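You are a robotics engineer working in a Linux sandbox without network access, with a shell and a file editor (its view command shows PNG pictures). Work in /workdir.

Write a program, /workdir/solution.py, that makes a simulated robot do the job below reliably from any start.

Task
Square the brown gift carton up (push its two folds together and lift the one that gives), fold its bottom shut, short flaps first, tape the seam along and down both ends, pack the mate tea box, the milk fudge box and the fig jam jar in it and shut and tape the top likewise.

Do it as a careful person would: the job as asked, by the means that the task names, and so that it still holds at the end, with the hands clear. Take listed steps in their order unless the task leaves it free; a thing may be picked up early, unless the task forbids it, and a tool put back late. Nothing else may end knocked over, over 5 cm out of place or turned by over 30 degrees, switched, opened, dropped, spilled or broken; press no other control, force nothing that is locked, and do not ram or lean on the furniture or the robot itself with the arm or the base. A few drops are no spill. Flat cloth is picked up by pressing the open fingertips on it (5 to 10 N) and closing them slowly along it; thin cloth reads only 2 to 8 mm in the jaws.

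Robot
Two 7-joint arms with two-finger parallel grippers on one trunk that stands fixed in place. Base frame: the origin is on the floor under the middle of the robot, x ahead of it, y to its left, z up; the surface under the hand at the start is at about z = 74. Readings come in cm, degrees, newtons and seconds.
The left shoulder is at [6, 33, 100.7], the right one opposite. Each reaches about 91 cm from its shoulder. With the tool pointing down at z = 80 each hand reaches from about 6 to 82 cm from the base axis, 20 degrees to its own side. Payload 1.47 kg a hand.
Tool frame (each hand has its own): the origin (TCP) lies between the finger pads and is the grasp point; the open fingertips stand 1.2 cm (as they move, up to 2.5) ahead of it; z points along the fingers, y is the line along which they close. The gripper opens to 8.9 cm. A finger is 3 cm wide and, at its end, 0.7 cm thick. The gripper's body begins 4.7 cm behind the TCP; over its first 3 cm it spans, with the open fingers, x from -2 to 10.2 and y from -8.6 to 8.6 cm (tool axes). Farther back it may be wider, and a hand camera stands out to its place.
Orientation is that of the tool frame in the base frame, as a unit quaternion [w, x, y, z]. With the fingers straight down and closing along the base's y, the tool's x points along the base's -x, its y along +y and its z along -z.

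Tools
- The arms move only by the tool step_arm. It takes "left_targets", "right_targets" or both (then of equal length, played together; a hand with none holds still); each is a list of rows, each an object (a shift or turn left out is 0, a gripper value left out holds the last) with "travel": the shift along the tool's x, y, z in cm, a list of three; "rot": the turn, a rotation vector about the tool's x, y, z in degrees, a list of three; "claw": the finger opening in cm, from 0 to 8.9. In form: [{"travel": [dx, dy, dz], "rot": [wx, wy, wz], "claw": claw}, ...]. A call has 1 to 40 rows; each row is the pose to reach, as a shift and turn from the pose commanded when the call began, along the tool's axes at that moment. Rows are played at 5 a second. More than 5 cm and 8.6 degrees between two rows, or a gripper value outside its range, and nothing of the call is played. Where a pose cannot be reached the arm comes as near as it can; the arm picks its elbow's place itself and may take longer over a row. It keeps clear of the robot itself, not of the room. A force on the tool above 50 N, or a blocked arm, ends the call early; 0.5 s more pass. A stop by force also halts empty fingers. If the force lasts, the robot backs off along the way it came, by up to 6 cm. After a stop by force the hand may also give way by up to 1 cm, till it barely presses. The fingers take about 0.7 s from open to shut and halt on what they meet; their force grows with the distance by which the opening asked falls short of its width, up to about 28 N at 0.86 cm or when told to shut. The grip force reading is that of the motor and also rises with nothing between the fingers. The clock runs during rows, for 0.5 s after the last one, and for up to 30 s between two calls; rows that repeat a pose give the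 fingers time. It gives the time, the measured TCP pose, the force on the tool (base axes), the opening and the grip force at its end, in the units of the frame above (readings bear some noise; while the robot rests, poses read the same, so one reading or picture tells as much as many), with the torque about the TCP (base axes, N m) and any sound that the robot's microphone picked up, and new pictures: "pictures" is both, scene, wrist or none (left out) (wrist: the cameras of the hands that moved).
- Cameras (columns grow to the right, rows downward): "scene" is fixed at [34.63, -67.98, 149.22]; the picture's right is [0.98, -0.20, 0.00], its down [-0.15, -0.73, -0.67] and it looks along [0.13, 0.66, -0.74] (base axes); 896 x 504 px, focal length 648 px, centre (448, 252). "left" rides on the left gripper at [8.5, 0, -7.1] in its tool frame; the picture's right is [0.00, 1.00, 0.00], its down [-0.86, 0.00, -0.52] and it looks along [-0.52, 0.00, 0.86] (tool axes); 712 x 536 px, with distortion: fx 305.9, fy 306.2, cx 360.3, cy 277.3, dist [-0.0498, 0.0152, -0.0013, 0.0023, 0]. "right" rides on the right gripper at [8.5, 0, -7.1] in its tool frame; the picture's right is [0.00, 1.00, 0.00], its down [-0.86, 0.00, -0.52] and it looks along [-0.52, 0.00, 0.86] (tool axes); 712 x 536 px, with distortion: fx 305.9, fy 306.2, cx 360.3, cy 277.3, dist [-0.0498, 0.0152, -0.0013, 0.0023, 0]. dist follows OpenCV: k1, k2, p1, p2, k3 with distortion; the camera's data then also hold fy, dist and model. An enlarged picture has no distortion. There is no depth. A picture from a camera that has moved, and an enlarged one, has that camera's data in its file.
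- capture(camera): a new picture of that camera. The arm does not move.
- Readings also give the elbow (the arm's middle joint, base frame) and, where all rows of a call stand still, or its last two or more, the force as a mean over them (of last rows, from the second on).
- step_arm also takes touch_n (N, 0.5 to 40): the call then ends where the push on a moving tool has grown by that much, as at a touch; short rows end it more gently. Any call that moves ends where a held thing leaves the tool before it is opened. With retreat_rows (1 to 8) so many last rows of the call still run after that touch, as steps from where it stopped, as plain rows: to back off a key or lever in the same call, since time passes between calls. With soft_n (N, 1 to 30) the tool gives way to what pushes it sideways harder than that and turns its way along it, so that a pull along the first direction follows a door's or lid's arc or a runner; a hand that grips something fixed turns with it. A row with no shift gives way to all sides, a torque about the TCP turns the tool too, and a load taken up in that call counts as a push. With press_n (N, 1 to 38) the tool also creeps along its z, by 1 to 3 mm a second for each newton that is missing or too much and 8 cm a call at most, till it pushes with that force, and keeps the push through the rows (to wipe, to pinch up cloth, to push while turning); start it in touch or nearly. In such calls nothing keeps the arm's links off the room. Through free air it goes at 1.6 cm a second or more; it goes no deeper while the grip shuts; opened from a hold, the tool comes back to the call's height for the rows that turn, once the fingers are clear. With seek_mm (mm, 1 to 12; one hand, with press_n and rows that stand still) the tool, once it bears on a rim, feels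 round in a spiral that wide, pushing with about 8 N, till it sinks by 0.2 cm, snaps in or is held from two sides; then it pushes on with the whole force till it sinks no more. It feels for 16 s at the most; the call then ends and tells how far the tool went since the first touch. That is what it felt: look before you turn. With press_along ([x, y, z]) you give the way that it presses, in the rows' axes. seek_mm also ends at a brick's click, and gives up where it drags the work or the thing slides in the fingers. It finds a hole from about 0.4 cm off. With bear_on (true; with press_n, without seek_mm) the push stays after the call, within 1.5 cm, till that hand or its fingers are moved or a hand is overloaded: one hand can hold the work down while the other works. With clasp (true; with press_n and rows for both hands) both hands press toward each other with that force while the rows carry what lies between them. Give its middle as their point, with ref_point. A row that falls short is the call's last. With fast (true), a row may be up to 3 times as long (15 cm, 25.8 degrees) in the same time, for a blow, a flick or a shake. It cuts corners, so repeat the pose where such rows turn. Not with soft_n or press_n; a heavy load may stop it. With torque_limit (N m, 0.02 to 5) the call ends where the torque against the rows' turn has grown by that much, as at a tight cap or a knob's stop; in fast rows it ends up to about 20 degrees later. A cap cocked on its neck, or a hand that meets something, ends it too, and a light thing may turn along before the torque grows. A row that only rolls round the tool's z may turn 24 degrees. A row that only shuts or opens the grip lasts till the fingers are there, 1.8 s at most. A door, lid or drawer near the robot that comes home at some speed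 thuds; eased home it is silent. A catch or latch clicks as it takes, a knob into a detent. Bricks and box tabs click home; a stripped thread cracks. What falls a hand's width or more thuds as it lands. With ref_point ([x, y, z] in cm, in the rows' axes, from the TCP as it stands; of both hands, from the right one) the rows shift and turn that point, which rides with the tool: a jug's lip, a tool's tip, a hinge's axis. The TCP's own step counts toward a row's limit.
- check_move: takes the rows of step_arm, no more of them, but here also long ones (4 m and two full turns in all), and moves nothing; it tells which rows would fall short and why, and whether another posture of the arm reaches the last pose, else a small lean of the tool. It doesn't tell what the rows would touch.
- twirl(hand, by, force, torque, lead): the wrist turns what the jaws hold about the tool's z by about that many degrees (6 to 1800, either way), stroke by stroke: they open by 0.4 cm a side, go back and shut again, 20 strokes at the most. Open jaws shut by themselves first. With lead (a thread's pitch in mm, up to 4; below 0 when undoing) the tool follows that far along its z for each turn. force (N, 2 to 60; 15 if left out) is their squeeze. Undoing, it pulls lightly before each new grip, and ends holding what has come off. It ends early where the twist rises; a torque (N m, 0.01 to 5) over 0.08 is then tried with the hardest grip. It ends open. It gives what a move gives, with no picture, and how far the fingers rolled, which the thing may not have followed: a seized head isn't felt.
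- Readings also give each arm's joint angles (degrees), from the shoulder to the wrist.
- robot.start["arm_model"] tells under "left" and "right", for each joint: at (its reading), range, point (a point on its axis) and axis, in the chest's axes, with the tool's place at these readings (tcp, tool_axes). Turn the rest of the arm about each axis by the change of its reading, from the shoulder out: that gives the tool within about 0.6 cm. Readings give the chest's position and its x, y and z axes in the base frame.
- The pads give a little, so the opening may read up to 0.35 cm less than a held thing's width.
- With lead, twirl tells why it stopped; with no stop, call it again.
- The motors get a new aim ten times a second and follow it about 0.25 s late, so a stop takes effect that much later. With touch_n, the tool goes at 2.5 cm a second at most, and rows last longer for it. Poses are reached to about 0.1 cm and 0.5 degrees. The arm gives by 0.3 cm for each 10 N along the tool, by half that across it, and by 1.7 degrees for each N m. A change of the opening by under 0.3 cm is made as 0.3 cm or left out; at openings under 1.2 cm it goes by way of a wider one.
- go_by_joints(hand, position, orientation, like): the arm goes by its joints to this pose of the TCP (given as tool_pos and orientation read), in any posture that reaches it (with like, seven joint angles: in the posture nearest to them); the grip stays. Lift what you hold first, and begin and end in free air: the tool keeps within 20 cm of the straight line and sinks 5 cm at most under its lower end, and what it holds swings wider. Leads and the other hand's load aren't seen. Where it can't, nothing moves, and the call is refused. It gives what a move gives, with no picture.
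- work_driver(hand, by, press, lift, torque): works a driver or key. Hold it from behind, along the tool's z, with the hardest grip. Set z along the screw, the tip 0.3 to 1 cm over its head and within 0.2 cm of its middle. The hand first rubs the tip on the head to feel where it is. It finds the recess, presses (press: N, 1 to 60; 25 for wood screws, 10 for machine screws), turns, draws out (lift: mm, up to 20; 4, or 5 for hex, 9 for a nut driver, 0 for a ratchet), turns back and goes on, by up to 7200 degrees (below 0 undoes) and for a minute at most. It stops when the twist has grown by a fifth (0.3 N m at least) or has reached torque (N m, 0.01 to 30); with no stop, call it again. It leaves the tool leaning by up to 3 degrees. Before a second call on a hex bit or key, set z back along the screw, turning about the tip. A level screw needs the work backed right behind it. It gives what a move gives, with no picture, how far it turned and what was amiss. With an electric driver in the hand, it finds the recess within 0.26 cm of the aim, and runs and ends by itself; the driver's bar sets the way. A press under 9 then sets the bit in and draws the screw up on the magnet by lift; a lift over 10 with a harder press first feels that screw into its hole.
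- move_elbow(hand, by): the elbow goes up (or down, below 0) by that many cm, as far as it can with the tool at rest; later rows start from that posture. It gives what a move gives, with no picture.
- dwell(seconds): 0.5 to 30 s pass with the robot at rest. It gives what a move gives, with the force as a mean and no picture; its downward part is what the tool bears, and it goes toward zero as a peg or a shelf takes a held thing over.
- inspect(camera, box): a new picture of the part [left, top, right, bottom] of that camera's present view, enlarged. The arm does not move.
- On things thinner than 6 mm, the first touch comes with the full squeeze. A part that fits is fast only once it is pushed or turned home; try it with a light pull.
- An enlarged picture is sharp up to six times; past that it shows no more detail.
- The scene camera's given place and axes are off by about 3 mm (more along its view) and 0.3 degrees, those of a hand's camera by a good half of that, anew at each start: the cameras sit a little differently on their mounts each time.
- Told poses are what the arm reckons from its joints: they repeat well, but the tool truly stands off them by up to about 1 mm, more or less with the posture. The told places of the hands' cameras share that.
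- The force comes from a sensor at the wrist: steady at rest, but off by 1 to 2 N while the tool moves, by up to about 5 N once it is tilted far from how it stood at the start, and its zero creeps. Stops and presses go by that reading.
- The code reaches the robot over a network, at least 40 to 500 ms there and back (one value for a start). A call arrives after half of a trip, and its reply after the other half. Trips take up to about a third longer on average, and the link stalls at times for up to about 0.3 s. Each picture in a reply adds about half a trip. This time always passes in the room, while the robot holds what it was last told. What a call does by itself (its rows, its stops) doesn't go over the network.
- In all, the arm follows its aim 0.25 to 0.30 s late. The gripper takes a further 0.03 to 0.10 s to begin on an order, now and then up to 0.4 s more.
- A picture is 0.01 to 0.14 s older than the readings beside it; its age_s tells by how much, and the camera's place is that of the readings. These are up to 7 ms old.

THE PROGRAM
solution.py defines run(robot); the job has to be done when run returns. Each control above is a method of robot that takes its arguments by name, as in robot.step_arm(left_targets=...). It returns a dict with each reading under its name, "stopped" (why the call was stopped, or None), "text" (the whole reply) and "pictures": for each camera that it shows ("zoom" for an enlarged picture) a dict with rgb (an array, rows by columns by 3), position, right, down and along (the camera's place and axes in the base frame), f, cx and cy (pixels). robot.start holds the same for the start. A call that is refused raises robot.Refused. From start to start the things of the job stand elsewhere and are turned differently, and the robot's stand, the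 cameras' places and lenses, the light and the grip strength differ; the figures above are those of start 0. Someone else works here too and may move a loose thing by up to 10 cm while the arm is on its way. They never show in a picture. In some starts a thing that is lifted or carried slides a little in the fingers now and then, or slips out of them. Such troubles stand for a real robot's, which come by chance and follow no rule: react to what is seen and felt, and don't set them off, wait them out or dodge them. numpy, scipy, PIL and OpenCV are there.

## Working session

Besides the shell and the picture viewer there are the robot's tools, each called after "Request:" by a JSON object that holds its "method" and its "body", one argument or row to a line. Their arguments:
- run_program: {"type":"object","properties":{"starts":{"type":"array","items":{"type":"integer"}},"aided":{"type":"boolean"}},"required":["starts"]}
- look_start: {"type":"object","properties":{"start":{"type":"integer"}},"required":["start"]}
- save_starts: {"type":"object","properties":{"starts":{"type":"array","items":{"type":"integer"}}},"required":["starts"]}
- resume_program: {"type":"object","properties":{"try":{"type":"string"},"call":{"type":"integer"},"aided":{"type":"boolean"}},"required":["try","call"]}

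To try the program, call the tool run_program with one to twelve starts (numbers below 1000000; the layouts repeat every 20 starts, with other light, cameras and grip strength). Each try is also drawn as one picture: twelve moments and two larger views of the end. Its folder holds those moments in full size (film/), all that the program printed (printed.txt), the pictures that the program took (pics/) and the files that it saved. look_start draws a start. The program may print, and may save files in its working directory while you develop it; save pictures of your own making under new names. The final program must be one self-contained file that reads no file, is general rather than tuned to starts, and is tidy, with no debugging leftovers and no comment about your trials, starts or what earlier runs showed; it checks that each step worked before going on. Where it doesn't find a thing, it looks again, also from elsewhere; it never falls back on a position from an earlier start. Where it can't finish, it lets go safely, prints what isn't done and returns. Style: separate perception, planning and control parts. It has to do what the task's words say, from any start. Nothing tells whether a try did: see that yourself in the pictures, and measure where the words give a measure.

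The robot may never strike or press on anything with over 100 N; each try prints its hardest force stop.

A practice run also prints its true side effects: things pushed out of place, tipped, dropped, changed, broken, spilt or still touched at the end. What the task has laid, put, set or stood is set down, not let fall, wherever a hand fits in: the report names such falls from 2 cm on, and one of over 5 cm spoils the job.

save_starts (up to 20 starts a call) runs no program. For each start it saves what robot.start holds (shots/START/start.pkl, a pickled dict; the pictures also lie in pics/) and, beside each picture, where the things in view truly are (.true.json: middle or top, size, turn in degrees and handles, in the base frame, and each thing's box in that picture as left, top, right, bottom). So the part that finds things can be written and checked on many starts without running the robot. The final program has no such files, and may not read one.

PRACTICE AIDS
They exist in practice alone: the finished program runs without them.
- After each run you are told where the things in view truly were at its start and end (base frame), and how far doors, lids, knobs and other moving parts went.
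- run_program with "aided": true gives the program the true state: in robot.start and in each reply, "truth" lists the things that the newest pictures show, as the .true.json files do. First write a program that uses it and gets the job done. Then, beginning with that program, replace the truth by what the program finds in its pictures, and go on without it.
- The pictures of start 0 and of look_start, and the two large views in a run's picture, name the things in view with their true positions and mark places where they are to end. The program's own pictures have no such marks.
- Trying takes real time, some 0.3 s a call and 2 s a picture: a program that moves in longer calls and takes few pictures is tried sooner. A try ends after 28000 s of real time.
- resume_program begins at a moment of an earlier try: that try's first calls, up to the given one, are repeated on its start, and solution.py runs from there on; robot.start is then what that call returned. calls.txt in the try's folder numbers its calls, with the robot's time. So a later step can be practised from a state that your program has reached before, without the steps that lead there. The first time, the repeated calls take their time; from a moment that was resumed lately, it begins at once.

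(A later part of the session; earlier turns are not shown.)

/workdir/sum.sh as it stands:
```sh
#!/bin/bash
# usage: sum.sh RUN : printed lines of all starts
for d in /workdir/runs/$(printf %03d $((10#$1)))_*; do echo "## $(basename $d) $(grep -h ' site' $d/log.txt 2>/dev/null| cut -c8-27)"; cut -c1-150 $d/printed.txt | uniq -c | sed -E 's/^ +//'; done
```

Request:
{"method": "run_program", "body": {
  "starts": [20,21,24,29,32,33,34,35,36,37,38,39],
  "aided": true
}}

```text
start 20: the program ran to its end; ended at 1702 s after 842 calls; force stops 0; side effects: none; picture: runs/043_start20/film.png
truly, at the start (base frame, cm): brown gift carton middle [47.9, -6.2, 74.2], turned -110.0 degrees; mate tea box middle [42.2, 16.9, 76.0], turned -154.0 degrees; brown gift carton inside top [43.7, -4.7, 82.8], turned -110.0 degrees; milk fudge box middle [54.4, 27.5, 75.5], turned 64.0 degrees; fig jam jar middle [41.1, 29.4, 77.0], turned -80.0 degrees; brown gift carton back wall middle [42.2, -22.2, 75.2], turned to 178.0 degrees (shut 90.0, open 0.0); brown gift carton left wall middle [49.1, -2.9, 74.9], turned to 2.0 degrees (shut 90.0, open 0.0); brown gift carton back bottom flap middle [33.4, -19.1, 75.2], turned to 0.0 degrees (shut 90.0, open 0.0); brown gift carton front bottom flap middle [39.1, -3.1, 74.2], turned to 0.0 degrees (shut 90.0, open 0.0); brown gift carton left bottom flap middle [40.7, 0.1, 74.9], turned to 0.0 degrees (shut 90.0, open 0.0); brown gift carton back top flap middle [51.0, -25.4, 75.2], turned to 0.0 degrees (shut 90.0, open 0.0); brown gift carton right wall middle [41.0, -25.6, 74.5], turned to 2.0 degrees (shut 90.0, open 0.0); brown gift carton front top flap middle [56.8, -9.4, 74.2], turned to 0.0 degrees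 (shut 90.0, open 0.0); brown gift carton left top flap middle [57.6, -6.0, 74.9], turned to 0.0 degrees (shut 90.0, open 0.0); brown gift carton right bottom flap middle [32.6, -22.5, 74.5], turned to -0.0 degrees (shut 90.0, open 0.0); brown gift carton right top flap middle [49.5, -28.6, 74.5], turned to -0.0 degrees (shut 90.0, open 0.0)
truly, at the end (base frame, cm): brown gift carton middle [54.7, -15.1, 79.2], turned -91.0 degrees; brown gift carton left top flap middle [46.1, -7.2, 83.9], turned to 90.0 degrees (shut 90.0, open 0.0); brown gift carton right top flap middle [45.9, -22.9, 83.9], turned to 90.0 degrees (shut 90.0, open 0.0); brown gift carton left wall middle [46.1, -2.9, 79.2], turned to 89.2 degrees (shut 90.0, open 0.0); brown gift carton right wall middle [45.9, -27.3, 79.2], turned to 89.2 degrees (shut 90.0, open 0.0); red tape gun middle [48.7, -49.2, 76.9], turned 13.0 degrees; brown gift carton back top flap middle [41.6, -15.1, 84.3], turned to 90.3 degrees (shut 90.0, open 0.0); brown gift carton front top flap middle [50.4, -15.0, 84.3], turned to 90.3 degrees (shut 90.0, open 0.0)
truly, parts that move: brown gift carton back wall turns from 90 (shut) to 0 (open) degrees: 178 at the start, 48.9 to 178 on the way, 90.8 at the end; brown gift carton left wall turns from 90 (shut) to 0 (open) degrees: 2 at the start, 2 to 131.1 on the way, 89.2 at the end; brown gift carton back bottom flap turns from 90 (shut) to 0 (open) degrees: 0 at the start, -0.2 to 90.3 on the way, 90 at the end; brown gift carton front bottom flap turns from 90 (shut) to 0 (open) degrees: 0 at the start, 0 to 90.3 on the way, 90 at the end; brown gift carton left bottom flap turns from 90 (shut) to 0 (open) degrees: 0 at the start, 0 to 117.9 on the way, 89.7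 at the end; brown gift carton back top flap turns from 90 (shut) to 0 (open) degrees: 0 at the start, -0.1 to 90.3 on the way, 90.3 at the end; brown gift carton right wall turns from 90 (shut) to 0 (open) degrees: 2 at the start, 2 to 131.1 on the way, 89.2 at the end; brown gift carton front top flap turns from 90 (shut) to 0 (open) degrees: 0 at the start, -1 to 90.3 on the way, 90.3 at the end
The job is done.

start 21: the program ran to its end; ended at 1120 s after 668 calls; force stops 0; side effects: none; picture: runs/043_start21/film.png
truly, at the start (base frame, cm): brown gift carton middle [54.4, -16.8, 74.2], turned -72.0 degrees; mate tea box middle [60.3, 11.2, 76.0], turned 132.0 degrees; brown gift carton inside top [50.1, -18.2, 82.8], turned -72.0 degrees; milk fudge box middle [46.7, 13.6, 75.5], turned -18.0 degrees; fig jam jar middle [70.1, -3.4, 77.0], turned -109.0 degrees; brown gift carton front bottom flap middle [45.4, -19.7, 74.2], turned to 0.0 degrees (shut 90.0, open 0.0); brown gift carton left bottom flap middle [44.7, -16.2, 74.9], turned to 0.0 degrees (shut 90.0, open 0.0); brown gift carton back bottom flap middle [50.6, -35.8, 75.2], turned to 0.0 degrees (shut 90.0, open 0.0); brown gift carton left wall middle [53.3, -13.4, 74.9], turned to 2.0 degrees (shut 90.0, open 0.0); brown gift carton back wall middle [59.6, -33.0, 75.2], turned to 178.0 degrees (shut 90.0, open 0.0); brown gift carton left top flap middle [61.9, -10.7, 74.9], turned to 0.0 degrees (shut 90.0, open 0.0); brown gift carton front top flap middle [63.3, -13.9, 74.2], turned to 0.0 degrees (shut 90.0, open 0.0); brown gift carton back top flap middle [68.5, -30.1, 75.2], turned to 0.0 degrees (shut 90.0, open 0.0)
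truly, at the end (base frame, cm): brown gift carton middle [40.9, -19.6, 79.2], turned 89.0 degrees; mate tea box middle [49.2, -24.9, 76.7], turned -125.0 degrees; brown gift carton inside top [49.5, -19.7, 74.8], turned 89.0 degrees; milk fudge box middle [49.4, -13.1, 76.2], turned -65.0 degrees; fig jam jar middle [66.3, -7.7, 77.0], turned -110.0 degrees; brown gift carton left top flap middle [49.5, -31.7, 88.2], turned to -0.0 degrees (shut 90.0, open 0.0); brown gift carton right top flap middle [49.7, -7.3, 88.2], turned to 0.0 degrees (shut 90.0, open 0.0); brown gift carton front top flap middle [40.9, -19.6, 88.6], turned to 0.7 degrees (shut 90.0, open 0.0); brown gift carton left wall middle [49.5, -31.7, 79.2], turned to 88.6 degrees (shut 90.0, open 0.0); brown gift carton right wall middle [49.7, -7.3, 79.2], turned to 88.6 degrees (shut 90.0, open 0.0); brown gift carton back top flap middle [58.2, -19.3, 88.6], turned to 0.9 degrees (shut 90.0, open 0.0)
truly, parts that move: brown gift carton front bottom flap turns from 90 (shut) to 0 (open) degrees: 0 at the start, 0 to 90.3 on the way, 90.2 at the end; brown gift carton left bottom flap turns from 90 (shut) to 0 (open) degrees: 0 at the start, 0 to 113.8 on the way, 89.9 at the end; brown gift carton back bottom flap turns from 90 (shut) to 0 (open) degrees: 0 at the start, -0.5 to 90.3 on the way, 90.2 at the end; brown gift carton left wall turns from 90 (shut) to 0 (open) degrees: 2 at the start, 2 to 132 on the way, 88.6 at the end; brown gift carton back wall turns from 90 (shut) to 0 (open) degrees: 178 at the start, 48 to 178 on the way, 91.4 at the end; brown gift carton left top flap turns from 90 (shut) to 0 (open) degrees: 0 at the start, 0 to 0 on the way, -0 at the end; brown gift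 carton front top flap turns from 90 (shut) to 0 (open) degrees: 0 at the start, -0.9 to 2 on the way, 0.7 at the end; brown gift carton back top flap turns from 90 (shut) to 0 (open) degrees: 0 at the start, -0.1 to 2.8 on the way, 0.9 at the end
Trying to pack the jam jar: the fingers came down on the jam jar
Trying to pack the jam jar: the jam jar is not found
Trying to pack the jam jar: the jam jar is not found
Trying to pack the jam jar: the jam jar is not found
Trying to pack the jam jar: the jam jar is not found
Not done: pack the jam jar; shut the top and tape one half; see the tape gun back in its place; turn it round and tape the top's other half; see the tape gun back in its place

start 24: the program ran to its end; ended at 1591 s after 843 calls; force stops 0; side effects: none; picture: runs/043_start24/film.png
truly, at the start (base frame, cm): brown gift carton middle [39.3, -16.2, 74.2], turned -60.0 degrees; mate tea box middle [32.4, 7.2, 76.0], turned 96.0 degrees; brown gift carton inside top [35.4, -18.4, 82.8], turned -60.0 degrees; milk fudge box middle [62.1, 5.2, 75.5], turned -92.0 degrees; fig jam jar middle [55.0, 21.2, 77.0], turned -141.0 degrees; brown gift carton back top flap middle [55.9, -26.1, 75.2], turned to 0.0 degrees (shut 90.0, open 0.0); leaflet middle [75.9, -24.5, 87.3], turned -76.0 degrees; brown gift carton back wall middle [47.8, -30.9, 75.2], turned to 178.0 degrees (shut 90.0, open 0.0); brown gift carton left top flap middle [45.3, -8.6, 74.9], turned to 0.0 degrees (shut 90.0, open 0.0); brown gift carton back bottom flap middle [39.7, -35.6, 75.2], turned to 0.0 degrees (shut 90.0, open 0.0); brown gift carton front top flap middle [47.4, -11.5, 74.2], turned to 0.0 degrees (shut 90.0, open 0.0); brown gift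 carton left wall middle [37.5, -13.1, 74.9], turned to 2.0 degrees (shut 90.0, open 0.0); brown gift carton front bottom flap middle [31.1, -20.9, 74.2], turned to 0.0 degrees (shut 90.0, open 0.0); red tape gun middle [47.9, -58.6, 76.9], turned 10.0 degrees; brown gift carton left bottom flap middle [29.7, -17.7, 74.9], turned to 0.0 degrees (shut 90.0, open 0.0)
truly, at the end (base frame, cm): brown gift carton middle [54.7, -21.1, 79.2], turned -91.0 degrees; brown gift carton right top flap middle [45.9, -28.9, 83.9], turned to 90.0 degrees (shut 90.0, open 0.0); brown gift carton left top flap middle [46.2, -13.2, 83.9], turned to 90.0 degrees (shut 90.0, open 0.0); brown gift carton right wall middle [45.8, -33.3, 79.2], turned to 89.0 degrees (shut 90.0, open 0.0); brown gift carton left wall middle [46.2, -8.9, 79.2], turned to 89.0 degrees (shut 90.0, open 0.0); brown gift carton back top flap middle [41.7, -21.2, 84.3], turned to 90.3 degrees (shut 90.0, open 0.0); red tape gun middle [47.8, -58.7, 76.9], turned 11.0 degrees; brown gift carton front top flap middle [50.4, -21.0, 84.3], turned to 90.3 degrees (shut 90.0, open 0.0)
truly, parts that move: brown gift carton back top flap turns from 90 (shut) to 0 (open) degrees: 0 at the start, -0.1 to 90.3 on the way, 90.3 at the end; brown gift carton back wall turns from 90 (shut) to 0 (open) degrees: 178 at the start, 47.5 to 178 on the way, 91 at the end; brown gift carton left top flap turns from 90 (shut) to 0 (open) degrees: 0 at the start, 0 to 116.6 on the way, 90 at the end; brown gift carton back bottom flap turns from 90 (shut) to 0 (open) degrees: 0 at the start, -0.3 to 90.3 on the way, 90 at the end; brown gift carton front top flap turns from 90 (shut) to 0 (open) degrees: 0 at the start, -0.9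 to 90.3 on the way, 90.3 at the end; brown gift carton left wall turns from 90 (shut) to 0 (open) degrees: 2 at the start, 2 to 132.5 on the way, 89 at the end; brown gift carton front bottom flap turns from 90 (shut) to 0 (open) degrees: 0 at the start, 0 to 90.3 on the way, 90 at the end; brown gift carton left bottom flap turns from 90 (shut) to 0 (open) degrees: 0 at the start, 0 to 116.7 on the way, 89.7 at the end
The job is done.

start 29: the program ran to its end; ended at 1499 s after 876 calls; force stops 0; side effects: none; picture: runs/043_start29/film.png
truly, at the start (base frame, cm): brown gift carton middle [44.2, -11.7, 74.2], turned -89.0 degrees; mate tea box middle [45.6, 13.9, 76.0], turned -87.0 degrees; brown gift carton inside top [39.7, -11.8, 82.8], turned -89.0 degrees; milk fudge box middle [63.5, 12.4, 75.5], turned 151.0 degrees; fig jam jar middle [25.4, 14.3, 77.0], turned 69.0 degrees; brown gift carton left bottom flap middle [35.1, -8.4, 74.9], turned to 0.0 degrees (shut 90.0, open 0.0); brown gift carton front bottom flap middle [34.8, -11.9, 74.2], turned to 0.0 degrees (shut 90.0, open 0.0); brown gift carton back bottom flap middle [35.2, -28.9, 75.2], turned to 0.0 degrees (shut 90.0, open 0.0); brown gift carton left wall middle [44.1, -8.2, 74.9], turned to 2.0 degrees (shut 90.0, open 0.0); brown gift carton back wall middle [44.6, -28.7, 75.2], turned to 178.0 degrees (shut 90.0, open 0.0); brown gift carton right bottom flap middle [35.7, -32.4, 74.5], turned to -0.0 degrees (shut 90.0, open 0.0); brown gift carton right wall middle [44.7, -32.2, 74.5], turned to 2.0 degrees (shut 90.0, open 0.0); brown gift carton left top flap middle [53.1, -8.0, 74.9], turned to 0.0 degrees (shut 90.0, open 0.0); brown gift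 carton front top flap middle [53.6, -11.5, 74.2], turned to 0.0 degrees (shut 90.0, open 0.0); brown gift carton back top flap middle [54.0, -28.5, 75.2], turned to 0.0 degrees (shut 90.0, open 0.0); brown gift carton right top flap middle [53.6, -32.0, 74.5], turned to -0.0 degrees (shut 90.0, open 0.0)
truly, at the end (base frame, cm): brown gift carton middle [50.7, -16.4, 79.2], turned -91.0 degrees; brown gift carton left top flap middle [42.3, -8.6, 83.9], turned to 90.0 degrees (shut 90.0, open 0.0); brown gift carton right top flap middle [41.8, -24.3, 83.9], turned to 90.0 degrees (shut 90.0, open 0.0); brown gift carton left wall middle [42.2, -4.2, 79.2], turned to 88.8 degrees (shut 90.0, open 0.0); brown gift carton right wall middle [41.8, -28.6, 79.2], turned to 88.8 degrees (shut 90.0, open 0.0); brown gift carton back top flap middle [37.7, -16.5, 84.3], turned to 90.3 degrees (shut 90.0, open 0.0); red tape gun middle [42.7, -54.1, 76.9], turned 11.0 degrees; brown gift carton front top flap middle [46.4, -16.3, 84.3], turned to 90.3 degrees (shut 90.0, open 0.0)
truly, parts that move: brown gift carton left bottom flap turns from 90 (shut) to 0 (open) degrees: 0 at the start, 0 to 118.1 on the way, 89.7 at the end; brown gift carton front bottom flap turns from 90 (shut) to 0 (open) degrees: 0 at the start, 0 to 90.3 on the way, 90 at the end; brown gift carton back bottom flap turns from 90 (shut) to 0 (open) degrees: 0 at the start, -0.2 to 90.3 on the way, 90 at the end; brown gift carton left wall turns from 90 (shut) to 0 (open) degrees: 2 at the start, 2 to 131.7 on the way, 88.8 at the end; brown gift carton back wall turns from 90 (shut) to 0 (open) degrees: 178 at the start, 48.3 to 178 on the way, 91.2 at the end; brown gift carton right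 bottom flap turns from 90 (shut) to 0 (open) degrees: -0 at the start, -0 to 116.7 on the way, 89.7 at the end; brown gift carton right wall turns from 90 (shut) to 0 (open) degrees: 2 at the start, 2 to 131.7 on the way, 88.8 at the end; brown gift carton left top flap turns from 90 (shut) to 0 (open) degrees: 0 at the start, 0 to 116.3 on the way, 90 at the end
Trying to pack the jam jar: the jam jar is not found
The job is done.

start 32: the program ran to its end; ended at 1654 s after 876 calls; force stops 1, the hardest at 55 N; side effects: none; picture: runs/043_start32/film.png
truly, at the start (base frame, cm): brown gift carton middle [43.0, -13.7, 74.2], turned -81.0 degrees; mate tea box middle [52.0, 7.8, 76.0], turned -151.0 degrees; brown gift carton inside top [38.6, -14.4, 82.8], turned -81.0 degrees; milk fudge box middle [67.6, 8.8, 75.5], turned 106.0 degrees; fig jam jar middle [45.2, 18.7, 77.0], turned -174.0 degrees; brown gift carton back wall middle [45.6, -30.5, 75.2], turned to 178.0 degrees (shut 90.0, open 0.0); brown gift carton back bottom flap middle [36.3, -31.9, 75.2], turned to 0.0 degrees (shut 90.0, open 0.0); brown gift carton back top flap middle [54.8, -29.1, 75.2], turned to 0.0 degrees (shut 90.0, open 0.0); brown gift carton right wall middle [46.1, -34.0, 74.5], turned to 2.0 degrees (shut 90.0, open 0.0); brown gift carton right bottom flap middle [37.2, -35.3, 74.5], turned to -0.0 degrees (shut 90.0, open 0.0); brown gift carton left wall middle [42.5, -10.2, 74.9], turned to 2.0 degrees (shut 90.0, open 0.0); brown gift carton right top flap middle [55.0, -32.6, 74.5], turned to -0.0 degrees (shut 90.0, open 0.0); brown gift carton front bottom flap middle [33.8, -15.1, 74.2], turned to 0.0 degrees (shut 90.0, open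 0.0); brown gift carton front top flap middle [52.3, -12.3, 74.2], turned to 0.0 degrees (shut 90.0, open 0.0); brown gift carton left bottom flap middle [33.6, -11.6, 74.9], turned to 0.0 degrees (shut 90.0, open 0.0); brown gift carton left top flap middle [51.4, -8.9, 74.9], turned to 0.0 degrees (shut 90.0, open 0.0)
truly, at the end (base frame, cm): brown gift carton middle [54.6, -21.0, 79.2], turned -92.0 degrees; brown gift carton left top flap middle [46.2, -13.1, 83.9], turned to 90.0 degrees (shut 90.0, open 0.0); brown gift carton right top flap middle [45.5, -28.9, 83.9], turned to 90.0 degrees (shut 90.0, open 0.0); brown gift carton left wall middle [46.2, -8.8, 79.2], turned to 88.0 degrees (shut 90.0, open 0.0); brown gift carton right wall middle [45.5, -33.2, 79.2], turned to 88.0 degrees (shut 90.0, open 0.0); brown gift carton back top flap middle [41.5, -21.2, 84.3], turned to 90.3 degrees (shut 90.0, open 0.0); brown gift carton front top flap middle [50.3, -20.8, 84.3], turned to 90.3 degrees (shut 90.0, open 0.0)
truly, parts that move: brown gift carton back wall turns from 90 (shut) to 0 (open) degrees: 178 at the start, 48.2 to 178 on the way, 92 at the end; brown gift carton back bottom flap turns from 90 (shut) to 0 (open) degrees: 0 at the start, -0.3 to 90.3 on the way, 90 at the end; brown gift carton back top flap turns from 90 (shut) to 0 (open) degrees: 0 at the start, 0 to 90.3 on the way, 90.3 at the end; brown gift carton right wall turns from 90 (shut) to 0 (open) degrees: 2 at the start, 2 to 131.8 on the way, 88 at the end; brown gift carton right bottom flap turns from 90 (shut) to 0 (open) degrees: -0 at the start, -0.1 to 116.9 on the way, 89.7 at the end; brown gift carton left wall turns from 90 (shut) to 0 (open) degrees: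 2 at the start, 2 to 131.8 on the way, 88 at the end; brown gift carton right top flap turns from 90 (shut) to 0 (open) degrees: -0 at the start, -0.1 to 114.1 on the way, 90 at the end; brown gift carton front bottom flap turns from 90 (shut) to 0 (open) degrees: 0 at the start, 0 to 90.3 on the way, 90 at the end
Trying to square the carton up: a move was stopped: stopped in row 10 (left hand): the force on the tool passed its limit at 55 N (the readings are from after the stop); the commanded pose is now the measured one
The job is done.

start 33: the program ran to its end; ended at 1713 s after 986 calls; force stops 2, the hardest at 60 N; side effects: none; picture: runs/043_start33/film.png
truly, at the start (base frame, cm): brown gift carton middle [35.9, -11.4, 74.2], turned -69.0 degrees; mate tea box middle [49.7, 14.3, 76.0], turned -119.0 degrees; brown gift carton inside top [31.7, -13.0, 82.8], turned -69.0 degrees; milk fudge box middle [41.5, 27.9, 75.5], turned -17.0 degrees; fig jam jar middle [29.4, 9.6, 77.0], turned 44.0 degrees; brown gift carton back wall middle [42.1, -27.2, 75.2], turned to 178.0 degrees (shut 90.0, open 0.0); brown gift carton back top flap middle [50.8, -23.8, 75.2], turned to 0.0 degrees (shut 90.0, open 0.0); brown gift carton back bottom flap middle [33.3, -30.6, 75.2], turned to 0.0 degrees (shut 90.0, open 0.0); brown gift carton front top flap middle [44.6, -8.0, 74.2], turned to 0.0 degrees (shut 90.0, open 0.0); brown gift carton left wall middle [34.6, -8.1, 74.9], turned to 2.0 degrees (shut 90.0, open 0.0); brown gift carton left top flap middle [43.0, -4.8, 74.9], turned to 0.0 degrees (shut 90.0, open 0.0); brown gift carton front bottom flap middle [27.2, -14.8, 74.2], turned to 0.0 degrees (shut 90.0, open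 0.0); leaflet middle [71.5, -17.3, 87.3], turned -81.0 degrees; brown gift carton left bottom flap middle [26.2, -11.4, 74.9], turned to 0.0 degrees (shut 90.0, open 0.0); red tape gun middle [42.9, -53.6, 76.9], turned 10.0 degrees
truly, at the end (base frame, cm): brown gift carton middle [54.3, -16.8, 79.2], turned -92.0 degrees; brown gift carton right top flap middle [45.2, -24.7, 83.9], turned to 90.0 degrees (shut 90.0, open 0.0); brown gift carton left top flap middle [46.0, -8.9, 83.9], turned to 90.0 degrees (shut 90.0, open 0.0); brown gift carton left wall middle [45.9, -4.6, 79.2], turned to 87.8 degrees (shut 90.0, open 0.0); brown gift carton right wall middle [45.2, -29.0, 79.2], turned to 87.8 degrees (shut 90.0, open 0.0); brown gift carton back top flap middle [41.2, -17.0, 84.3], turned to 90.3 degrees (shut 90.0, open 0.0); red tape gun middle [43.5, -54.3, 76.9], turned 12.0 degrees; brown gift carton front top flap middle [49.9, -16.6, 84.3], turned to 90.3 degrees (shut 90.0, open 0.0)
truly, parts that move: brown gift carton back wall turns from 90 (shut) to 0 (open) degrees: 178 at the start, 47.9 to 178 on the way, 92.2 at the end; brown gift carton back top flap turns from 90 (shut) to 0 (open) degrees: 0 at the start, -0.9 to 90.3 on the way, 90.3 at the end; brown gift carton back bottom flap turns from 90 (shut) to 0 (open) degrees: 0 at the start, 0 to 90.3 on the way, 90 at the end; brown gift carton front top flap turns from 90 (shut) to 0 (open) degrees: 0 at the start, -1.1 to 90.3 on the way, 90.3 at the end; brown gift carton left wall turns from 90 (shut) to 0 (open) degrees: 2 at the start, 2 to 132.1 on the way, 87.8 at the end; brown gift carton left top flap turns from 90 (shut) to 0 (open) degrees: 0 at the start, 0 to 118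 on the way, 90 at the end; brown gift carton front bottom flap turns from 90 (shut) to 0 (open) degrees: 0 at the start, -0.1 to 90.3 on the way, 90 at the end; brown gift carton left bottom flap turns from 90 (shut) to 0 (open) degrees: 0 at the start, -0.2 to 116.1 on the way, 89.7 at the end
Trying to square the carton up: a move was stopped: stopped in row 9 (left hand): the force on the tool passed its limit at 55 N (the readings are from after the stop); the commanded pose is now the measured one
Trying to square the carton up: a move was stopped: stopped in row 9 (left hand): the force on the tool passed its limit at 60 N (the readings are from after the stop); the commanded pose is now the measured one
Trying to shut the bottom and tape one half: the tape gun is not in the hand
Trying to shut the bottom and tape one half: the tape gun is not in the hand
The job is done.

start 34: the program ran to its end; ended at 1496 s after 837 calls; force stops 0; side effects: none; picture: runs/043_start34/film.png
truly, at the start (base frame, cm): brown gift carton middle [47.8, -5.2, 74.2], turned -84.0 degrees; mate tea box middle [52.4, 26.3, 76.0], turned 174.0 degrees; brown gift carton inside top [43.3, -5.6, 82.8], turned -84.0 degrees; milk fudge box middle [72.0, 14.3, 75.5], turned -52.0 degrees; fig jam jar middle [41.8, 14.2, 77.0], turned -138.0 degrees; brown gift carton left bottom flap middle [38.5, -2.6, 74.9], turned to 0.0 degrees (shut 90.0, open 0.0); brown gift carton front bottom flap middle [38.4, -6.1, 74.2], turned to 0.0 degrees (shut 90.0, open 0.0); brown gift carton left wall middle [47.4, -1.7, 74.9], turned to 2.0 degrees (shut 90.0, open 0.0); brown gift carton back bottom flap middle [40.1, -23.0, 75.2], turned to 0.0 degrees (shut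 90.0, open 0.0); brown gift carton back wall middle [49.4, -22.1, 75.2], turned to 178.0 degrees (shut 90.0, open 0.0); brown gift carton right bottom flap middle [40.8, -26.5, 74.5], turned to -0.0 degrees (shut 90.0, open 0.0); brown gift carton left top flap middle [56.4, -0.8, 74.9], turned to 0.0 degrees (shut 90.0, open 0.0); brown gift carton right wall middle [49.8, -25.6, 74.5], turned to 2.0 degrees (shut 90.0, open 0.0); brown gift carton front top flap middle [57.1, -4.3, 74.2], turned to 0.0 degrees (shut 90.0, open 0.0); brown gift carton back top flap middle [58.8, -21.2, 75.2], turned to 0.0 degrees (shut 90.0, open 0.0); brown gift carton right top flap middle [58.7, -24.7, 74.5], turned to -0.0 degrees (shut 90.0, open 0.0)
truly, at the end (base frame, cm): brown gift carton middle [54.8, -14.9, 79.2], turned -91.0 degrees; brown gift carton left top flap middle [46.5, -7.1, 83.9], turned to 90.0 degrees (shut 90.0, open 0.0); brown gift carton right top flap middle [45.8, -22.9, 83.9], turned to 90.0 degrees (shut 90.0, open 0.0); brown gift carton left wall middle [46.4, -2.8, 79.2], turned to 87.9 degrees (shut 90.0, open 0.0); brown gift carton right wall middle [45.8, -27.2, 79.2], turned to 87.9 degrees (shut 90.0, open 0.0); brown gift carton back top flap middle [41.8, -15.2, 84.3], turned to 90.3 degrees (shut 90.0, open 0.0); brown gift carton front top flap middle [50.5, -14.8, 84.3], turned to 90.3 degrees (shut 90.0, open 0.0); red tape gun middle [53.0, -48.7, 76.9], turned 13.0 degrees
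truly, parts that move: brown gift carton left bottom flap turns from 90 (shut) to 0 (open) degrees: 0 at the start, 0 to 118.7 on the way, 89.7 at the end; brown gift carton front bottom flap turns from 90 (shut) to 0 (open) degrees: 0 at the start, 0 to 90.3 on the way, 90 at the end; brown gift carton left wall turns from 90 (shut) to 0 (open) degrees: 2 at the start, 2 to 131 on the way, 87.9 at the end; brown gift carton back bottom flap turns from 90 (shut) to 0 (open) degrees: 0 at the start, -0.2 to 90.3 on the way, 90 at the end; brown gift carton back wall turns from 90 (shut) to 0 (open) degrees: 178 at the start, 49 to 178 on the way, 92.1 at the end; brown gift carton right bottom flap turns from 90 (shut) to 0 (open) degrees: -0 at the start, -0 to 115.9 on the way, 89.7 at the end; brown gift carton left top flap turns from 90 (shut) to 0 (open) degrees: 0 at the start, 0 to 114.6 on the way, 90 at the end; brown gift carton right wall turns from 90 (shut) to 0 (open) degrees: 2 at the start, 2 to 131 on the way, 87.9 at the end
The job is done.

start 35: the program ran to its end; ended at 1449 s after 844 calls; force stops 0; side effects: none; picture: runs/043_start35/film.png
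truly, at the start (base frame, cm): brown gift carton middle [48.5, -8.5, 74.2], turned -90.0 degrees; mate tea box middle [55.3, 10.8, 76.0], turned 107.0 degrees; brown gift carton inside top [44.0, -8.5, 82.8], turned -90.0 degrees; milk fudge box middle [67.5, 12.9, 75.5], turned 9.0 degrees; fig jam jar middle [35.2, 18.6, 77.0], turned 154.0 degrees; brown gift carton back bottom flap middle [39.1, -25.5, 75.2], turned to 0.0 degrees (shut 90.0, open 0.0); brown gift carton back wall middle [48.5, -25.5, 75.2], turned to 178.0 degrees (shut 90.0, open 0.0); brown gift carton right bottom flap middle [39.5, -29.0, 74.5], turned to -0.0 degrees (shut 90.0, open 0.0); brown gift carton right wall middle [48.5, -29.0, 74.5], turned to 2.0 degrees (shut 90.0, open 0.0); brown gift carton front bottom flap middle [39.1, -8.5, 74.2], turned to 0.0 degrees (shut 90.0, open 0.0); brown gift carton back top flap middle [57.9, -25.5, 75.2], turned to 0.0 degrees (shut 90.0, open 0.0); brown gift carton left bottom flap middle [39.5, -5.0, 74.9], turned to 0.0 degrees (shut 90.0, open 0.0); brown gift carton left wall middle [48.5, -5.0, 74.9], turned to 2.0 degrees (shut 90.0, open 0.0); brown gift carton right top flap middle [57.5, -29.0, 74.5], turned to -0.0 degrees (shut 90.0, open 0.0); brown gift carton left top flap middle [57.5, -5.0, 74.9], turned to 0.0 degrees (shut 90.0, open 0.0); brown gift carton front top flap middle [57.9, -8.5, 74.2], turned to 0.0 degrees (shut 90.0, open 0.0)
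truly, at the end (base frame, cm): brown gift carton middle [54.7, -18.2, 79.2], turned -91.0 degrees; brown gift carton right top flap middle [45.7, -26.1, 83.9], turned to 90.0 degrees (shut 90.0, open 0.0); brown gift carton left top flap middle [46.3, -10.4, 83.9], turned to 90.0 degrees (shut 90.0, open 0.0); brown gift carton left wall middle [46.3, -6.1, 79.2], turned to 88.1 degrees (shut 90.0, open 0.0); brown gift carton right wall middle [45.7, -30.4, 79.2], turned to 88.1 degrees (shut 90.0, open 0.0); brown gift carton back top flap middle [41.6, -18.4, 84.3], turned to 90.3 degrees (shut 90.0, open 0.0); brown gift carton front top flap middle [50.4, -18.1, 84.3], turned to 90.3 degrees (shut 90.0, open 0.0); red tape gun middle [53.0, -53.8, 76.9], turned 11.0 degrees
truly, parts that move: brown gift carton back bottom flap turns from 90 (shut) to 0 (open) degrees: 0 at the start, -0.2 to 90.3 on the way, 90 at the end; brown gift carton back wall turns from 90 (shut) to 0 (open) degrees: 178 at the start, 47.8 to 178 on the way, 91.9 at the end; brown gift carton right bottom flap turns from 90 (shut) to 0 (open) degrees: -0 at the start, -0 to 115.7 on the way, 89.7 at the end; brown gift carton right wall turns from 90 (shut) to 0 (open) degrees: 2 at the start, 2 to 132.2 on the way, 88.1 at the end; brown gift carton front bottom flap turns from 90 (shut) to 0 (open) degrees: 0 at the start, 0 to 90.3 on the way, 90 at the end; brown gift carton back top flap turns from 90 (shut) to 0 (open) degrees: 0 at the start, -0.2 to 90.3 on the way, 90.3 at the end; brown gift carton left bottom flap turns from 90 (shut) to 0 (open) degrees: 0 at the start, 0 to 117.7 on the way, 89.7 at the end; brown gift carton left wall turns from 90 (shut) to 0 (open)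 degrees: 2 at the start, 2 to 132.2 on the way, 88.1 at the end
The job is done.

start 36: the program ran to its end; ended at 1514 s after 873 calls; force stops 0; side effects: none; picture: runs/043_start36/film.png
truly, at the start (base frame, cm): brown gift carton middle [37.8, -17.7, 74.2], turned -89.0 degrees; mate tea box middle [33.9, 18.9, 76.0], turned -176.0 degrees; brown gift carton inside top [33.3, -17.8, 82.8], turned -89.0 degrees; milk fudge box middle [49.1, 13.5, 75.5], turned 172.0 degrees; fig jam jar middle [39.3, 6.2, 77.0], turned 6.0 degrees; brown gift carton left top flap middle [46.7, -14.0, 74.9], turned to 0.0 degrees (shut 90.0, open 0.0); brown gift carton left wall middle [37.7, -14.2, 74.9], turned to 2.0 degrees (shut 90.0, open 0.0); brown gift carton back wall middle [38.2, -34.7, 75.2], turned to 178.0 degrees (shut 90.0, open 0.0); brown gift carton front top flap middle [47.2, -17.5, 74.2], turned to 0.0 degrees (shut 90.0, open 0.0); brown gift carton back top flap middle [47.6, -34.4, 75.2], turned to 0.0 degrees (shut 90.0, open 0.0); brown gift carton back bottom flap middle [28.8, -34.9, 75.2], turned to 0.0 degrees (shut 90.0, open 0.0); leaflet middle [74.4, -15.6, 87.3], turned -95.0 degrees; brown gift carton front bottom flap middle [28.4, -17.9, 74.2], turned to 0.0 degrees (shut 90.0, open 0.0); brown gift carton left bottom flap middle [28.7, -14.4, 74.9], turned to 0.0 degrees (shut 90.0, open 0.0)
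truly, at the end (base frame, cm): brown gift carton middle [54.6, -20.2, 79.2], turned -92.0 degrees; brown gift carton right top flap middle [45.5, -28.1, 83.9], turned to 90.0 degrees (shut 90.0, open 0.0); brown gift carton left top flap middle [46.3, -12.4, 83.9], turned to 90.0 degrees (shut 90.0, open 0.0); brown gift carton right wall middle [45.6, -32.4, 79.2], turned to 87.8 degrees (shut 90.0, open 0.0); brown gift carton left wall middle [46.2, -8.1, 79.2], turned to 87.8 degrees (shut 90.0, open 0.0); brown gift carton back top flap middle [41.5, -20.4, 84.3], turned to 90.3 degrees (shut 90.0, open 0.0); red tape gun middle [43.1, -59.4, 76.9], turned 12.0 degrees; brown gift carton front top flap middle [50.3, -20.0, 84.3], turned to 90.3 degrees (shut 90.0, open 0.0)
truly, parts that move: brown gift carton left top flap turns from 90 (shut) to 0 (open) degrees: 0 at the start, 0 to 117 on the way, 90 at the end; brown gift carton left wall turns from 90 (shut) to 0 (open) degrees: 2 at the start, 2 to 131.8 on the way, 87.8 at the end; brown gift carton back wall turns from 90 (shut) to 0 (open) degrees: 178 at the start, 48.2 to 178 on the way, 92.2 at the end; brown gift carton front top flap turns from 90 (shut) to 0 (open) degrees: 0 at the start, -0.6 to 90.3 on the way, 90.3 at the end; brown gift carton back top flap turns from 90 (shut) to 0 (open) degrees: 0 at the start, -0.4 to 90.3 on the way, 90.3 at the end; brown gift carton back bottom flap turns from 90 (shut) to 0 (open) degrees: 0 at the start, -0.4 to 90.3 on the way, 90 at the end; brown gift carton front bottom flap turns from 90 (shut) to 0 (open) degrees: 0 at the start, 0 to 90.3 on the way, 90 at the end; brown gift carton left bottom flap turns from 90 (shut) to 0 (open) degrees: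 0 at the start, 0 to 117.4 on the way, 89.7 at the end
Trying to turn it round and tape the bottom's other half: a move was stopped: stopped in row 3 (left hand): the held thing left the tool; the commanded pose is now the measured one
The job is done.

start 37: the program ran to its end; ended at 1434 s after 827 calls; force stops 0; side effects: none; picture: runs/043_start37/film.png
truly, at the start (base frame, cm): brown gift carton middle [44.8, -14.8, 74.2], turned -86.0 degrees; mate tea box middle [35.4, 15.7, 76.0], turned 104.0 degrees; brown gift carton inside top [40.3, -15.1, 82.8], turned -86.0 degrees; milk fudge box middle [61.4, 15.6, 75.5], turned 8.0 degrees; fig jam jar middle [48.7, 6.6, 77.0], turned -147.0 degrees; brown gift carton left wall middle [44.5, -11.3, 74.9], turned to 2.0 degrees (shut 90.0, open 0.0); brown gift carton left top flap middle [53.5, -10.6, 74.9], turned to 0.0 degrees (shut 90.0, open 0.0); brown gift carton back bottom flap middle [36.7, -32.4, 75.2], turned to 0.0 degrees (shut 90.0, open 0.0); brown gift carton back wall middle [46.0, -31.7, 75.2], turned to 178.0 degrees (shut 90.0, open 0.0); brown gift carton left bottom flap middle [35.5, -11.9, 74.9], turned to 0.0 degrees (shut 90.0, open 0.0); brown gift carton right bottom flap middle [37.3, -35.9, 74.5], turned to -0.0 degrees (shut 90.0, open 0.0); brown gift carton front bottom flap middle [35.4, -15.5, 74.2], turned to 0.0 degrees (shut 90.0, open 0.0); brown gift carton right wall middle [46.3, -35.2, 74.5], turned to 2.0 degrees (shut 90.0, open 0.0); brown gift carton front top flap middle [54.1, -14.1, 74.2], turned to 0.0 degrees (shut 90.0, open 0.0); brown gift carton back top flap middle [55.4, -31.0, 75.2], turned to 0.0 degrees (shut 90.0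, open 0.0); brown gift carton right top flap middle [55.3, -34.6, 74.5], turned to -0.0 degrees (shut 90.0, open 0.0)
truly, at the end (base frame, cm): brown gift carton middle [37.5, -17.7, 79.2], turned 89.0 degrees; brown gift carton left top flap middle [45.9, -25.3, 83.9], turned to 90.0 degrees (shut 90.0, open 0.0); brown gift carton right top flap middle [46.4, -9.6, 83.9], turned to 90.0 degrees (shut 90.0, open 0.0); brown gift carton left wall middle [46.0, -29.6, 79.2], turned to 87.8 degrees (shut 90.0, open 0.0); brown gift carton right wall middle [46.3, -5.3, 79.2], turned to 87.8 degrees (shut 90.0, open 0.0); brown gift carton front top flap middle [41.8, -17.7, 84.3], turned to 90.3 degrees (shut 90.0, open 0.0); brown gift carton back top flap middle [50.5, -17.2, 84.3], turned to 90.3 degrees (shut 90.0, open 0.0)
truly, parts that move: brown gift carton left wall turns from 90 (shut) to 0 (open) degrees: 2 at the start, 2 to 131.8 on the way, 87.8 at the end; brown gift carton left top flap turns from 90 (shut) to 0 (open) degrees: 0 at the start, 0 to 116.9 on the way, 90 at the end; brown gift carton back bottom flap turns from 90 (shut) to 0 (open) degrees: 0 at the start, -0.1 to 90.3 on the way, 90 at the end; brown gift carton back wall turns from 90 (shut) to 0 (open) degrees: 178 at the start, 48.2 to 178 on the way, 92.2 at the end; brown gift carton left bottom flap turns from 90 (shut) to 0 (open) degrees: 0 at the start, 0 to 116.8 on the way, 89.7 at the end; brown gift carton right bottom flap turns from 90 (shut) to 0 (open) degrees: -0 at the start, -0 to 116.8 on the way, 89.7 at the end; brown gift carton front bottom flap turns from 90 (shut) to 0 (open) degrees: 0 at the start, 0 to 90.3 on the way, 90 at the end; brown gift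 carton right wall turns from 90 (shut) to 0 (open) degrees: 2 at the start, 2 to 131.8 on the way, 87.8 at the end
Trying to shut the top and tape one half: the tape gun is not in the hand
Trying to see the tape gun back in its place: the right arm cannot reach what it has to
Trying to see the tape gun back in its place: the right arm cannot reach what it has to
Trying to see the tape gun back in its place: the right arm cannot reach what it has to
Trying to see the tape gun back in its place: the right arm cannot reach what it has to
Trying to see the tape gun back in its place: the right arm cannot reach what it has to
Not done: see the tape gun back in its place; turn it round and tape the top's other half; see the tape gun back in its place

start 38: the program ran to its end; ended at 2212 s after 1234 calls; force stops 1, the hardest at 50 N; side effects: none; picture: runs/043_start38/film.png
truly, at the start (base frame, cm): brown gift carton middle [45.2, -11.4, 74.2], turned -88.0 degrees; mate tea box middle [41.8, 12.4, 76.0], turned -98.0 degrees; brown gift carton inside top [40.8, -11.6, 82.8], turned -88.0 degrees; milk fudge box middle [52.7, 16.4, 75.5], turned 145.0 degrees; fig jam jar middle [28.4, 14.7, 77.0], turned 78.0 degrees; brown gift carton left wall middle [45.1, -7.9, 74.9], turned to 2.0 degrees (shut 90.0, open 0.0); brown gift carton front bottom flap middle [35.8, -11.8, 74.2], turned to 0.0 degrees (shut 90.0, open 0.0); brown gift carton left bottom flap middle [36.1, -8.3, 74.9], turned to 0.0 degrees (shut 90.0, open 0.0); brown gift carton back wall middle [45.9, -28.4, 75.2], turned to 178.0 degrees (shut 90.0, open 0.0); brown gift carton front top flap middle [54.6, -11.0, 74.2], turned to 0.0 degrees (shut 90.0, open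 0.0); brown gift carton left top flap middle [54.1, -7.5, 74.9], turned to 0.0 degrees (shut 90.0, open 0.0); brown gift carton back bottom flap middle [36.5, -28.8, 75.2], turned to 0.0 degrees (shut 90.0, open 0.0); brown gift carton back top flap middle [55.3, -28.0, 75.2], turned to 0.0 degrees (shut 90.0, open 0.0); leaflet middle [72.7, -20.7, 87.3], turned -91.0 degrees
truly, at the end (base frame, cm): brown gift carton middle [53.2, -19.7, 79.2], turned -104.0 degrees; brown gift carton left top flap middle [46.6, -10.4, 83.9], turned to 90.0 degrees (shut 90.0, open 0.0); brown gift carton right top flap middle [42.7, -25.6, 83.9], turned to 90.0 degrees (shut 90.0, open 0.0); brown gift carton back top flap middle [40.3, -17.3, 84.3], turned to 90.3 degrees (shut 90.0, open 0.0); brown gift carton left wall middle [47.5, -6.1, 79.2], turned to 87.8 degrees (shut 90.0, open 0.0); brown gift carton front top flap middle [49.0, -18.7, 84.3], turned to 90.3 degrees (shut 90.0, open 0.0); brown gift carton right wall middle [41.8, -29.8, 79.2], turned to 87.8 degrees (shut 90.0, open 0.0); red tape gun middle [43.4, -59.0, 76.9], turned 14.0 degrees; brown gift carton back wall middle [36.1, -16.3, 79.2], turned to 92.2 degrees (shut 90.0, open 0.0)
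truly, parts that move: brown gift carton left wall turns from 90 (shut) to 0 (open) degrees: 2 at the start, 2 to 132.4 on the way, 87.8 at the end; brown gift carton front bottom flap turns from 90 (shut) to 0 (open) degrees: 0 at the start, -0.7 to 90.3 on the way, 90 at the end; brown gift carton left bottom flap turns from 90 (shut) to 0 (open) degrees: 0 at the start, 0 to 119 on the way, 89.7 at the end; brown gift carton back wall turns from 90 (shut) to 0 (open) degrees: 178 at the start, 47.6 to 178 on the way, 92.2 at the end; brown gift carton front top flap turns from 90 (shut) to 0 (open) degrees: 0 at the start, -1.2 to 90.3 on the way, 90.3 at the end; brown gift carton left top flap turns from 90 (shut) to 0 (open) degrees: 0 at the start, 0 to 116.1 on the way, 90 at the end; brown gift carton back bottom flap turns from 90 (shut) to 0 (open) degrees: 0 at the start, -1.2 to 90.3 on the way, 90 at the end; brown gift carton back top flap turns from 90 (shut) to 0 (open) degrees: 0 at the start, 0 to 90.3 on the way, 90.3 at the end
Trying to square the carton up: a move was stopped: stopped in row 11 (left hand): the force on the tool passed its limit at 50 N (the readings are from after the stop); the commanded pose is now the measured one
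Trying to shut the bottom and tape one half: the tape gun is not in the hand
Trying to turn it round and tape the bottom's other half: a move was stopped: stopped in row 3 (left hand): the held thing left the tool; the commanded pose is now the measured one
Trying to shut the top and tape one half: the tape gun is not in the hand
Trying to turn it round and tape the top's other half: the tape has gaps
Trying to turn it round and tape the top's other half: the tape gun is not in the hand
The job is done.

start 39: the program ran to its end; ended at 1460 s after 859 calls; force stops 0; side effects: none; picture: runs/043_start39/film.png
truly, at the start (base frame, cm): brown gift carton middle [37.7, -7.0, 74.2], turned -62.0 degrees; mate tea box middle [32.7, 18.9, 76.0], turned -116.0 degrees; brown gift carton inside top [33.7, -9.1, 82.8], turned -62.0 degrees; milk fudge box middle [55.8, 27.6, 75.5], turned 120.0 degrees; fig jam jar middle [35.0, 30.3, 77.0], turned 148.0 degrees; brown gift carton front top flap middle [46.0, -2.6, 74.2], turned to 0.0 degrees (shut 90.0, open 0.0); brown gift carton left top flap middle [44.0, 0.3, 74.9], turned to 0.0 degrees (shut 90.0, open 0.0); brown gift carton left wall middle [36.0, -3.9, 74.9], turned to 2.0 degrees (shut 90.0, open 0.0); brown gift carton back top flap middle [53.9, -17.6, 75.2], turned to 0.0 degrees (shut 90.0, open 0.0); brown gift carton back wall middle [45.6, -22.0, 75.2], turned to 178.0 degrees (shut 90.0, open 0.0); brown gift carton left bottom flap middle [28.1, -8.1, 74.9], turned to 0.0 degrees (shut 90.0, open 0.0); brown gift carton front bottom flap middle [29.4, -11.4, 74.2], turned to 0.0 degrees (shut 90.0, open 0.0); brown gift carton back bottom flap middle [37.4, -26.4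, 75.2], turned to 0.0 degrees (shut 90.0, open 0.0); leaflet middle [73.2, -9.1, 87.3], turned -88.0 degrees; brown gift carton right bottom flap middle [39.4, -29.3, 74.5], turned to -0.0 degrees (shut 90.0, open 0.0)
truly, at the end (base frame, cm): brown gift carton middle [54.5, -14.9, 79.2], turned -91.0 degrees; brown gift carton left top flap middle [46.1, -7.2, 83.9], turned to 90.0 degrees (shut 90.0, open 0.0); brown gift carton right top flap middle [45.5, -22.9, 83.9], turned to 90.0 degrees (shut 90.0, open 0.0); brown gift carton left wall middle [46.1, -2.8, 79.2], turned to 88.0 degrees (shut 90.0, open 0.0); brown gift carton right wall middle [45.5, -27.2, 79.2], turned to 88.0 degrees (shut 90.0, open 0.0); red tape gun middle [42.4, -49.6, 76.9], turned 12.0 degrees; brown gift carton back top flap middle [41.4, -15.2, 84.3], turned to 90.3 degrees (shut 90.0, open 0.0); brown gift carton front top flap middle [50.2, -14.8, 84.3], turned to 90.3 degrees (shut 90.0, open 0.0)
truly, parts that move: brown gift carton front top flap turns from 90 (shut) to 0 (open) degrees: 0 at the start, -1.2 to 90.3 on the way, 90.3 at the end; brown gift carton left top flap turns from 90 (shut) to 0 (open) degrees: 0 at the start, 0 to 114.8 on the way, 90 at the end; brown gift carton left wall turns from 90 (shut) to 0 (open) degrees: 2 at the start, 2 to 132.1 on the way, 88 at the end; brown gift carton back top flap turns from 90 (shut) to 0 (open) degrees: 0 at the start, -1 to 90.3 on the way, 90.3 at the end; brown gift carton back wall turns from 90 (shut) to 0 (open) degrees: 178 at the start, 47.9 to 178 on the way, 92 at the end; brown gift carton left bottom flap turns from 90 (shut) to 0 (open) degrees: 0 at the start, 0 to 118.4 on the way, 89.7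 at the end; brown gift carton front bottom flap turns from 90 (shut) to 0 (open) degrees: 0 at the start, 0 to 90.3 on the way, 90 at the end; brown gift carton back bottom flap turns from 90 (shut) to 0 (open) degrees: 0 at the start, -1.2 to 90.3 on the way, 90 at the end
Trying to shut the bottom and tape one half: the tape gun is not in the hand
The job is done.
```

```bash
cd /workdir
f(){ sed -E 's/ [lrfb][bt]-?[0-9]+\b//g; s/ +/ /g; s/\[ /[/g; s/\(the readings.*measured one//; s/; the commanded pose is now the measured one//' ; }
for s in 32 33 38; do echo "## $s"; sed -n '1,/== stand/p' runs/043_start$s/log.txt | f | cut -c1-170; done; sed -n 14,32p runs/043_start32/calls.txt | tr '\n' ';'
```

```text
## 32
== square the carton up t0 call 0
 #2 carton (43.07 -14.03 98.5) 5.0 [0.83] err 0.07 -0.33 -0.5 RW2 BW178
 site (46.00 -21.00 90.0) (34.5, 81.0, -53.0, 4.0)
 #4 close carton (43.18 -13.91 99.8) [0.64] err 0.18 -0.21 0.8 RW2 BW178 LW2
 down [0.0, 0.0]
 squeezed -0.82 17.1
TROUBLE a move was stopped: stopped in row 10 (left hand): the force on the tool passed its limit at 55 N  t46 call 34 L F[0.4 -0.7 0.2] g0.00 R F[0.9 0.6 0.1] g0.00 RW7 
== square the carton up t68 call 38
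 #6 carton (43.15 -16.73 98.9) 9.0 [0.82 0.83 0.3 ] err 0.05 -0.43 -0.1 RW7 BW173
 #8 close carton (42.66 -16.65 98.7) [0.67] err -0.44 -0.35 -0.3 RW7 BW173 LW7
 down [0.0, 0.0]
 squeezed -1.45 21.6
 #10 carton (44.92 -27.76 99.1) 86.0 [0.76 0.35] err 0.02 -0.16 0.1 RW86 BW94 LW86
== stand it bottom up t156 call 88
## 33
== square the carton up t0 call 0
 #2 carton (35.70 -11.81 111.2) 4.0 [0.85] err -0.20 -0.41 0.2 
 site (45.50 -16.75 90.0) (19.0, 63.0, -47.5, 10.0)
 #4 close carton (36.02 -11.60 112.2) [0.65] err 0.12 -0.20 1.2 RW2 BW178 LW2
 down [0.0, 0.0]
 squeezed -0.99 18.8
TROUBLE a move was stopped: stopped in row 9 (left hand): the force on the tool passed its limit at 55 N  t42 call 35 L F[0.4 0.1 -0.7] g0.00 R F[0.5 0.7 0.2] g0.00 RW2 B
== square the carton up t63 call 39
 #6 carton (36.43 -13.43 111.1) 4.0 [0.85 0.81 0.27] err -0.17 -0.43 0.1 BW178
 #8 close carton (36.73 -13.19 112.4) [0.65] err 0.13 -0.19 1.4 RW2 BW178 LW2
 down [0.0, 0.0]
 squeezed -1.15 20.8
TROUBLE a move was stopped: stopped in row 9 (left hand): the force on the tool passed its limit at 60 N  t103 call 74 L F[-1.3 2.1 2.5] g0.00 R F[1.1 -2. 0.4] g0.00 RW2 
== square the carton up t124 call 78
 #10 carton (36.41 -13.05 111.1) 4.0 [0.85 0.85 0.26] err -0.19 -0.45 0.1 RW2 BW178
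 #12 close carton (36.79 -12.77 112.6) [0.65] err 0.19 -0.17 1.6 RW2 BW178 LW2
 down [0.0, 0.0]
 squeezed -1.26 23.1
 #14 carton (40.94 -24.00 111.0) 86.0 [0.77 0.33] err -0.06 -0.20 0.0 RW87 BW93 LW87
== stand it bottom up t203 call 127
## 38
== square the carton up t0 call 0
 #2 carton (44.76 -11.73 92.6) 4.0 [0.84] err -0.44 -0.33 0.6 BW178
 site (46.00 -20.75 90.0) (19.0, 64.0, -52.5, 7.0)
 #4 close carton (45.25 -11.67 93.4) [0.65] err 0.05 -0.27 1.4 RW2 BW178 LW2
 down [0.0, 0.0]
 squeezed -1.00 17.9
TROUBLE a move was stopped: stopped in row 11 (left hand): the force on the tool passed its limit at 50 N  t48 call 35 L F[0.6 2.5 2.5] g0.00 R F[-0.6 -2. 0.4] g0.00 RW53
== square the carton up t68 call 39
 #6 carton (44.80 -13.24 93.0) 11.0 [0.82 0.82 0.48] err -0.40 -0.34 1.0 RW10 BW170 LW10
 #8 close carton (44.82 -13.18 92.8) [0.68] err -0.38 -0.28 0.8 RW10 BW170 LW10
 down [0.0, 0.0]
 squeezed -1.38 21.6
 #10 carton (45.57 -24.45 92.8) 85.0 [0.71 0.35] err -0.23 -0.05 -0.2 RW87 BW93 LW87
== stand it bottom up t153 call 89
14 20.9 s go_by_joints;15 21.1 s check_move;16 23.1 s step_arm;17 24.1 s step_arm;18 26.9 s go_by_joints;19 27.2 s check_move;20 29.3 s step_arm;21 29.6 s capture;22 30.0 s capture;23 31.5 s step_arm;24 34.6 s step_arm;25 36.0 s step_arm;26 37.3 s step_arm;27 38.7 s step_arm;28 40.0 s step_arm;29 41.4 s step_arm;30 43.8 s step_arm;31 46.5 s step_arm;32 46.8 s capture;
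```

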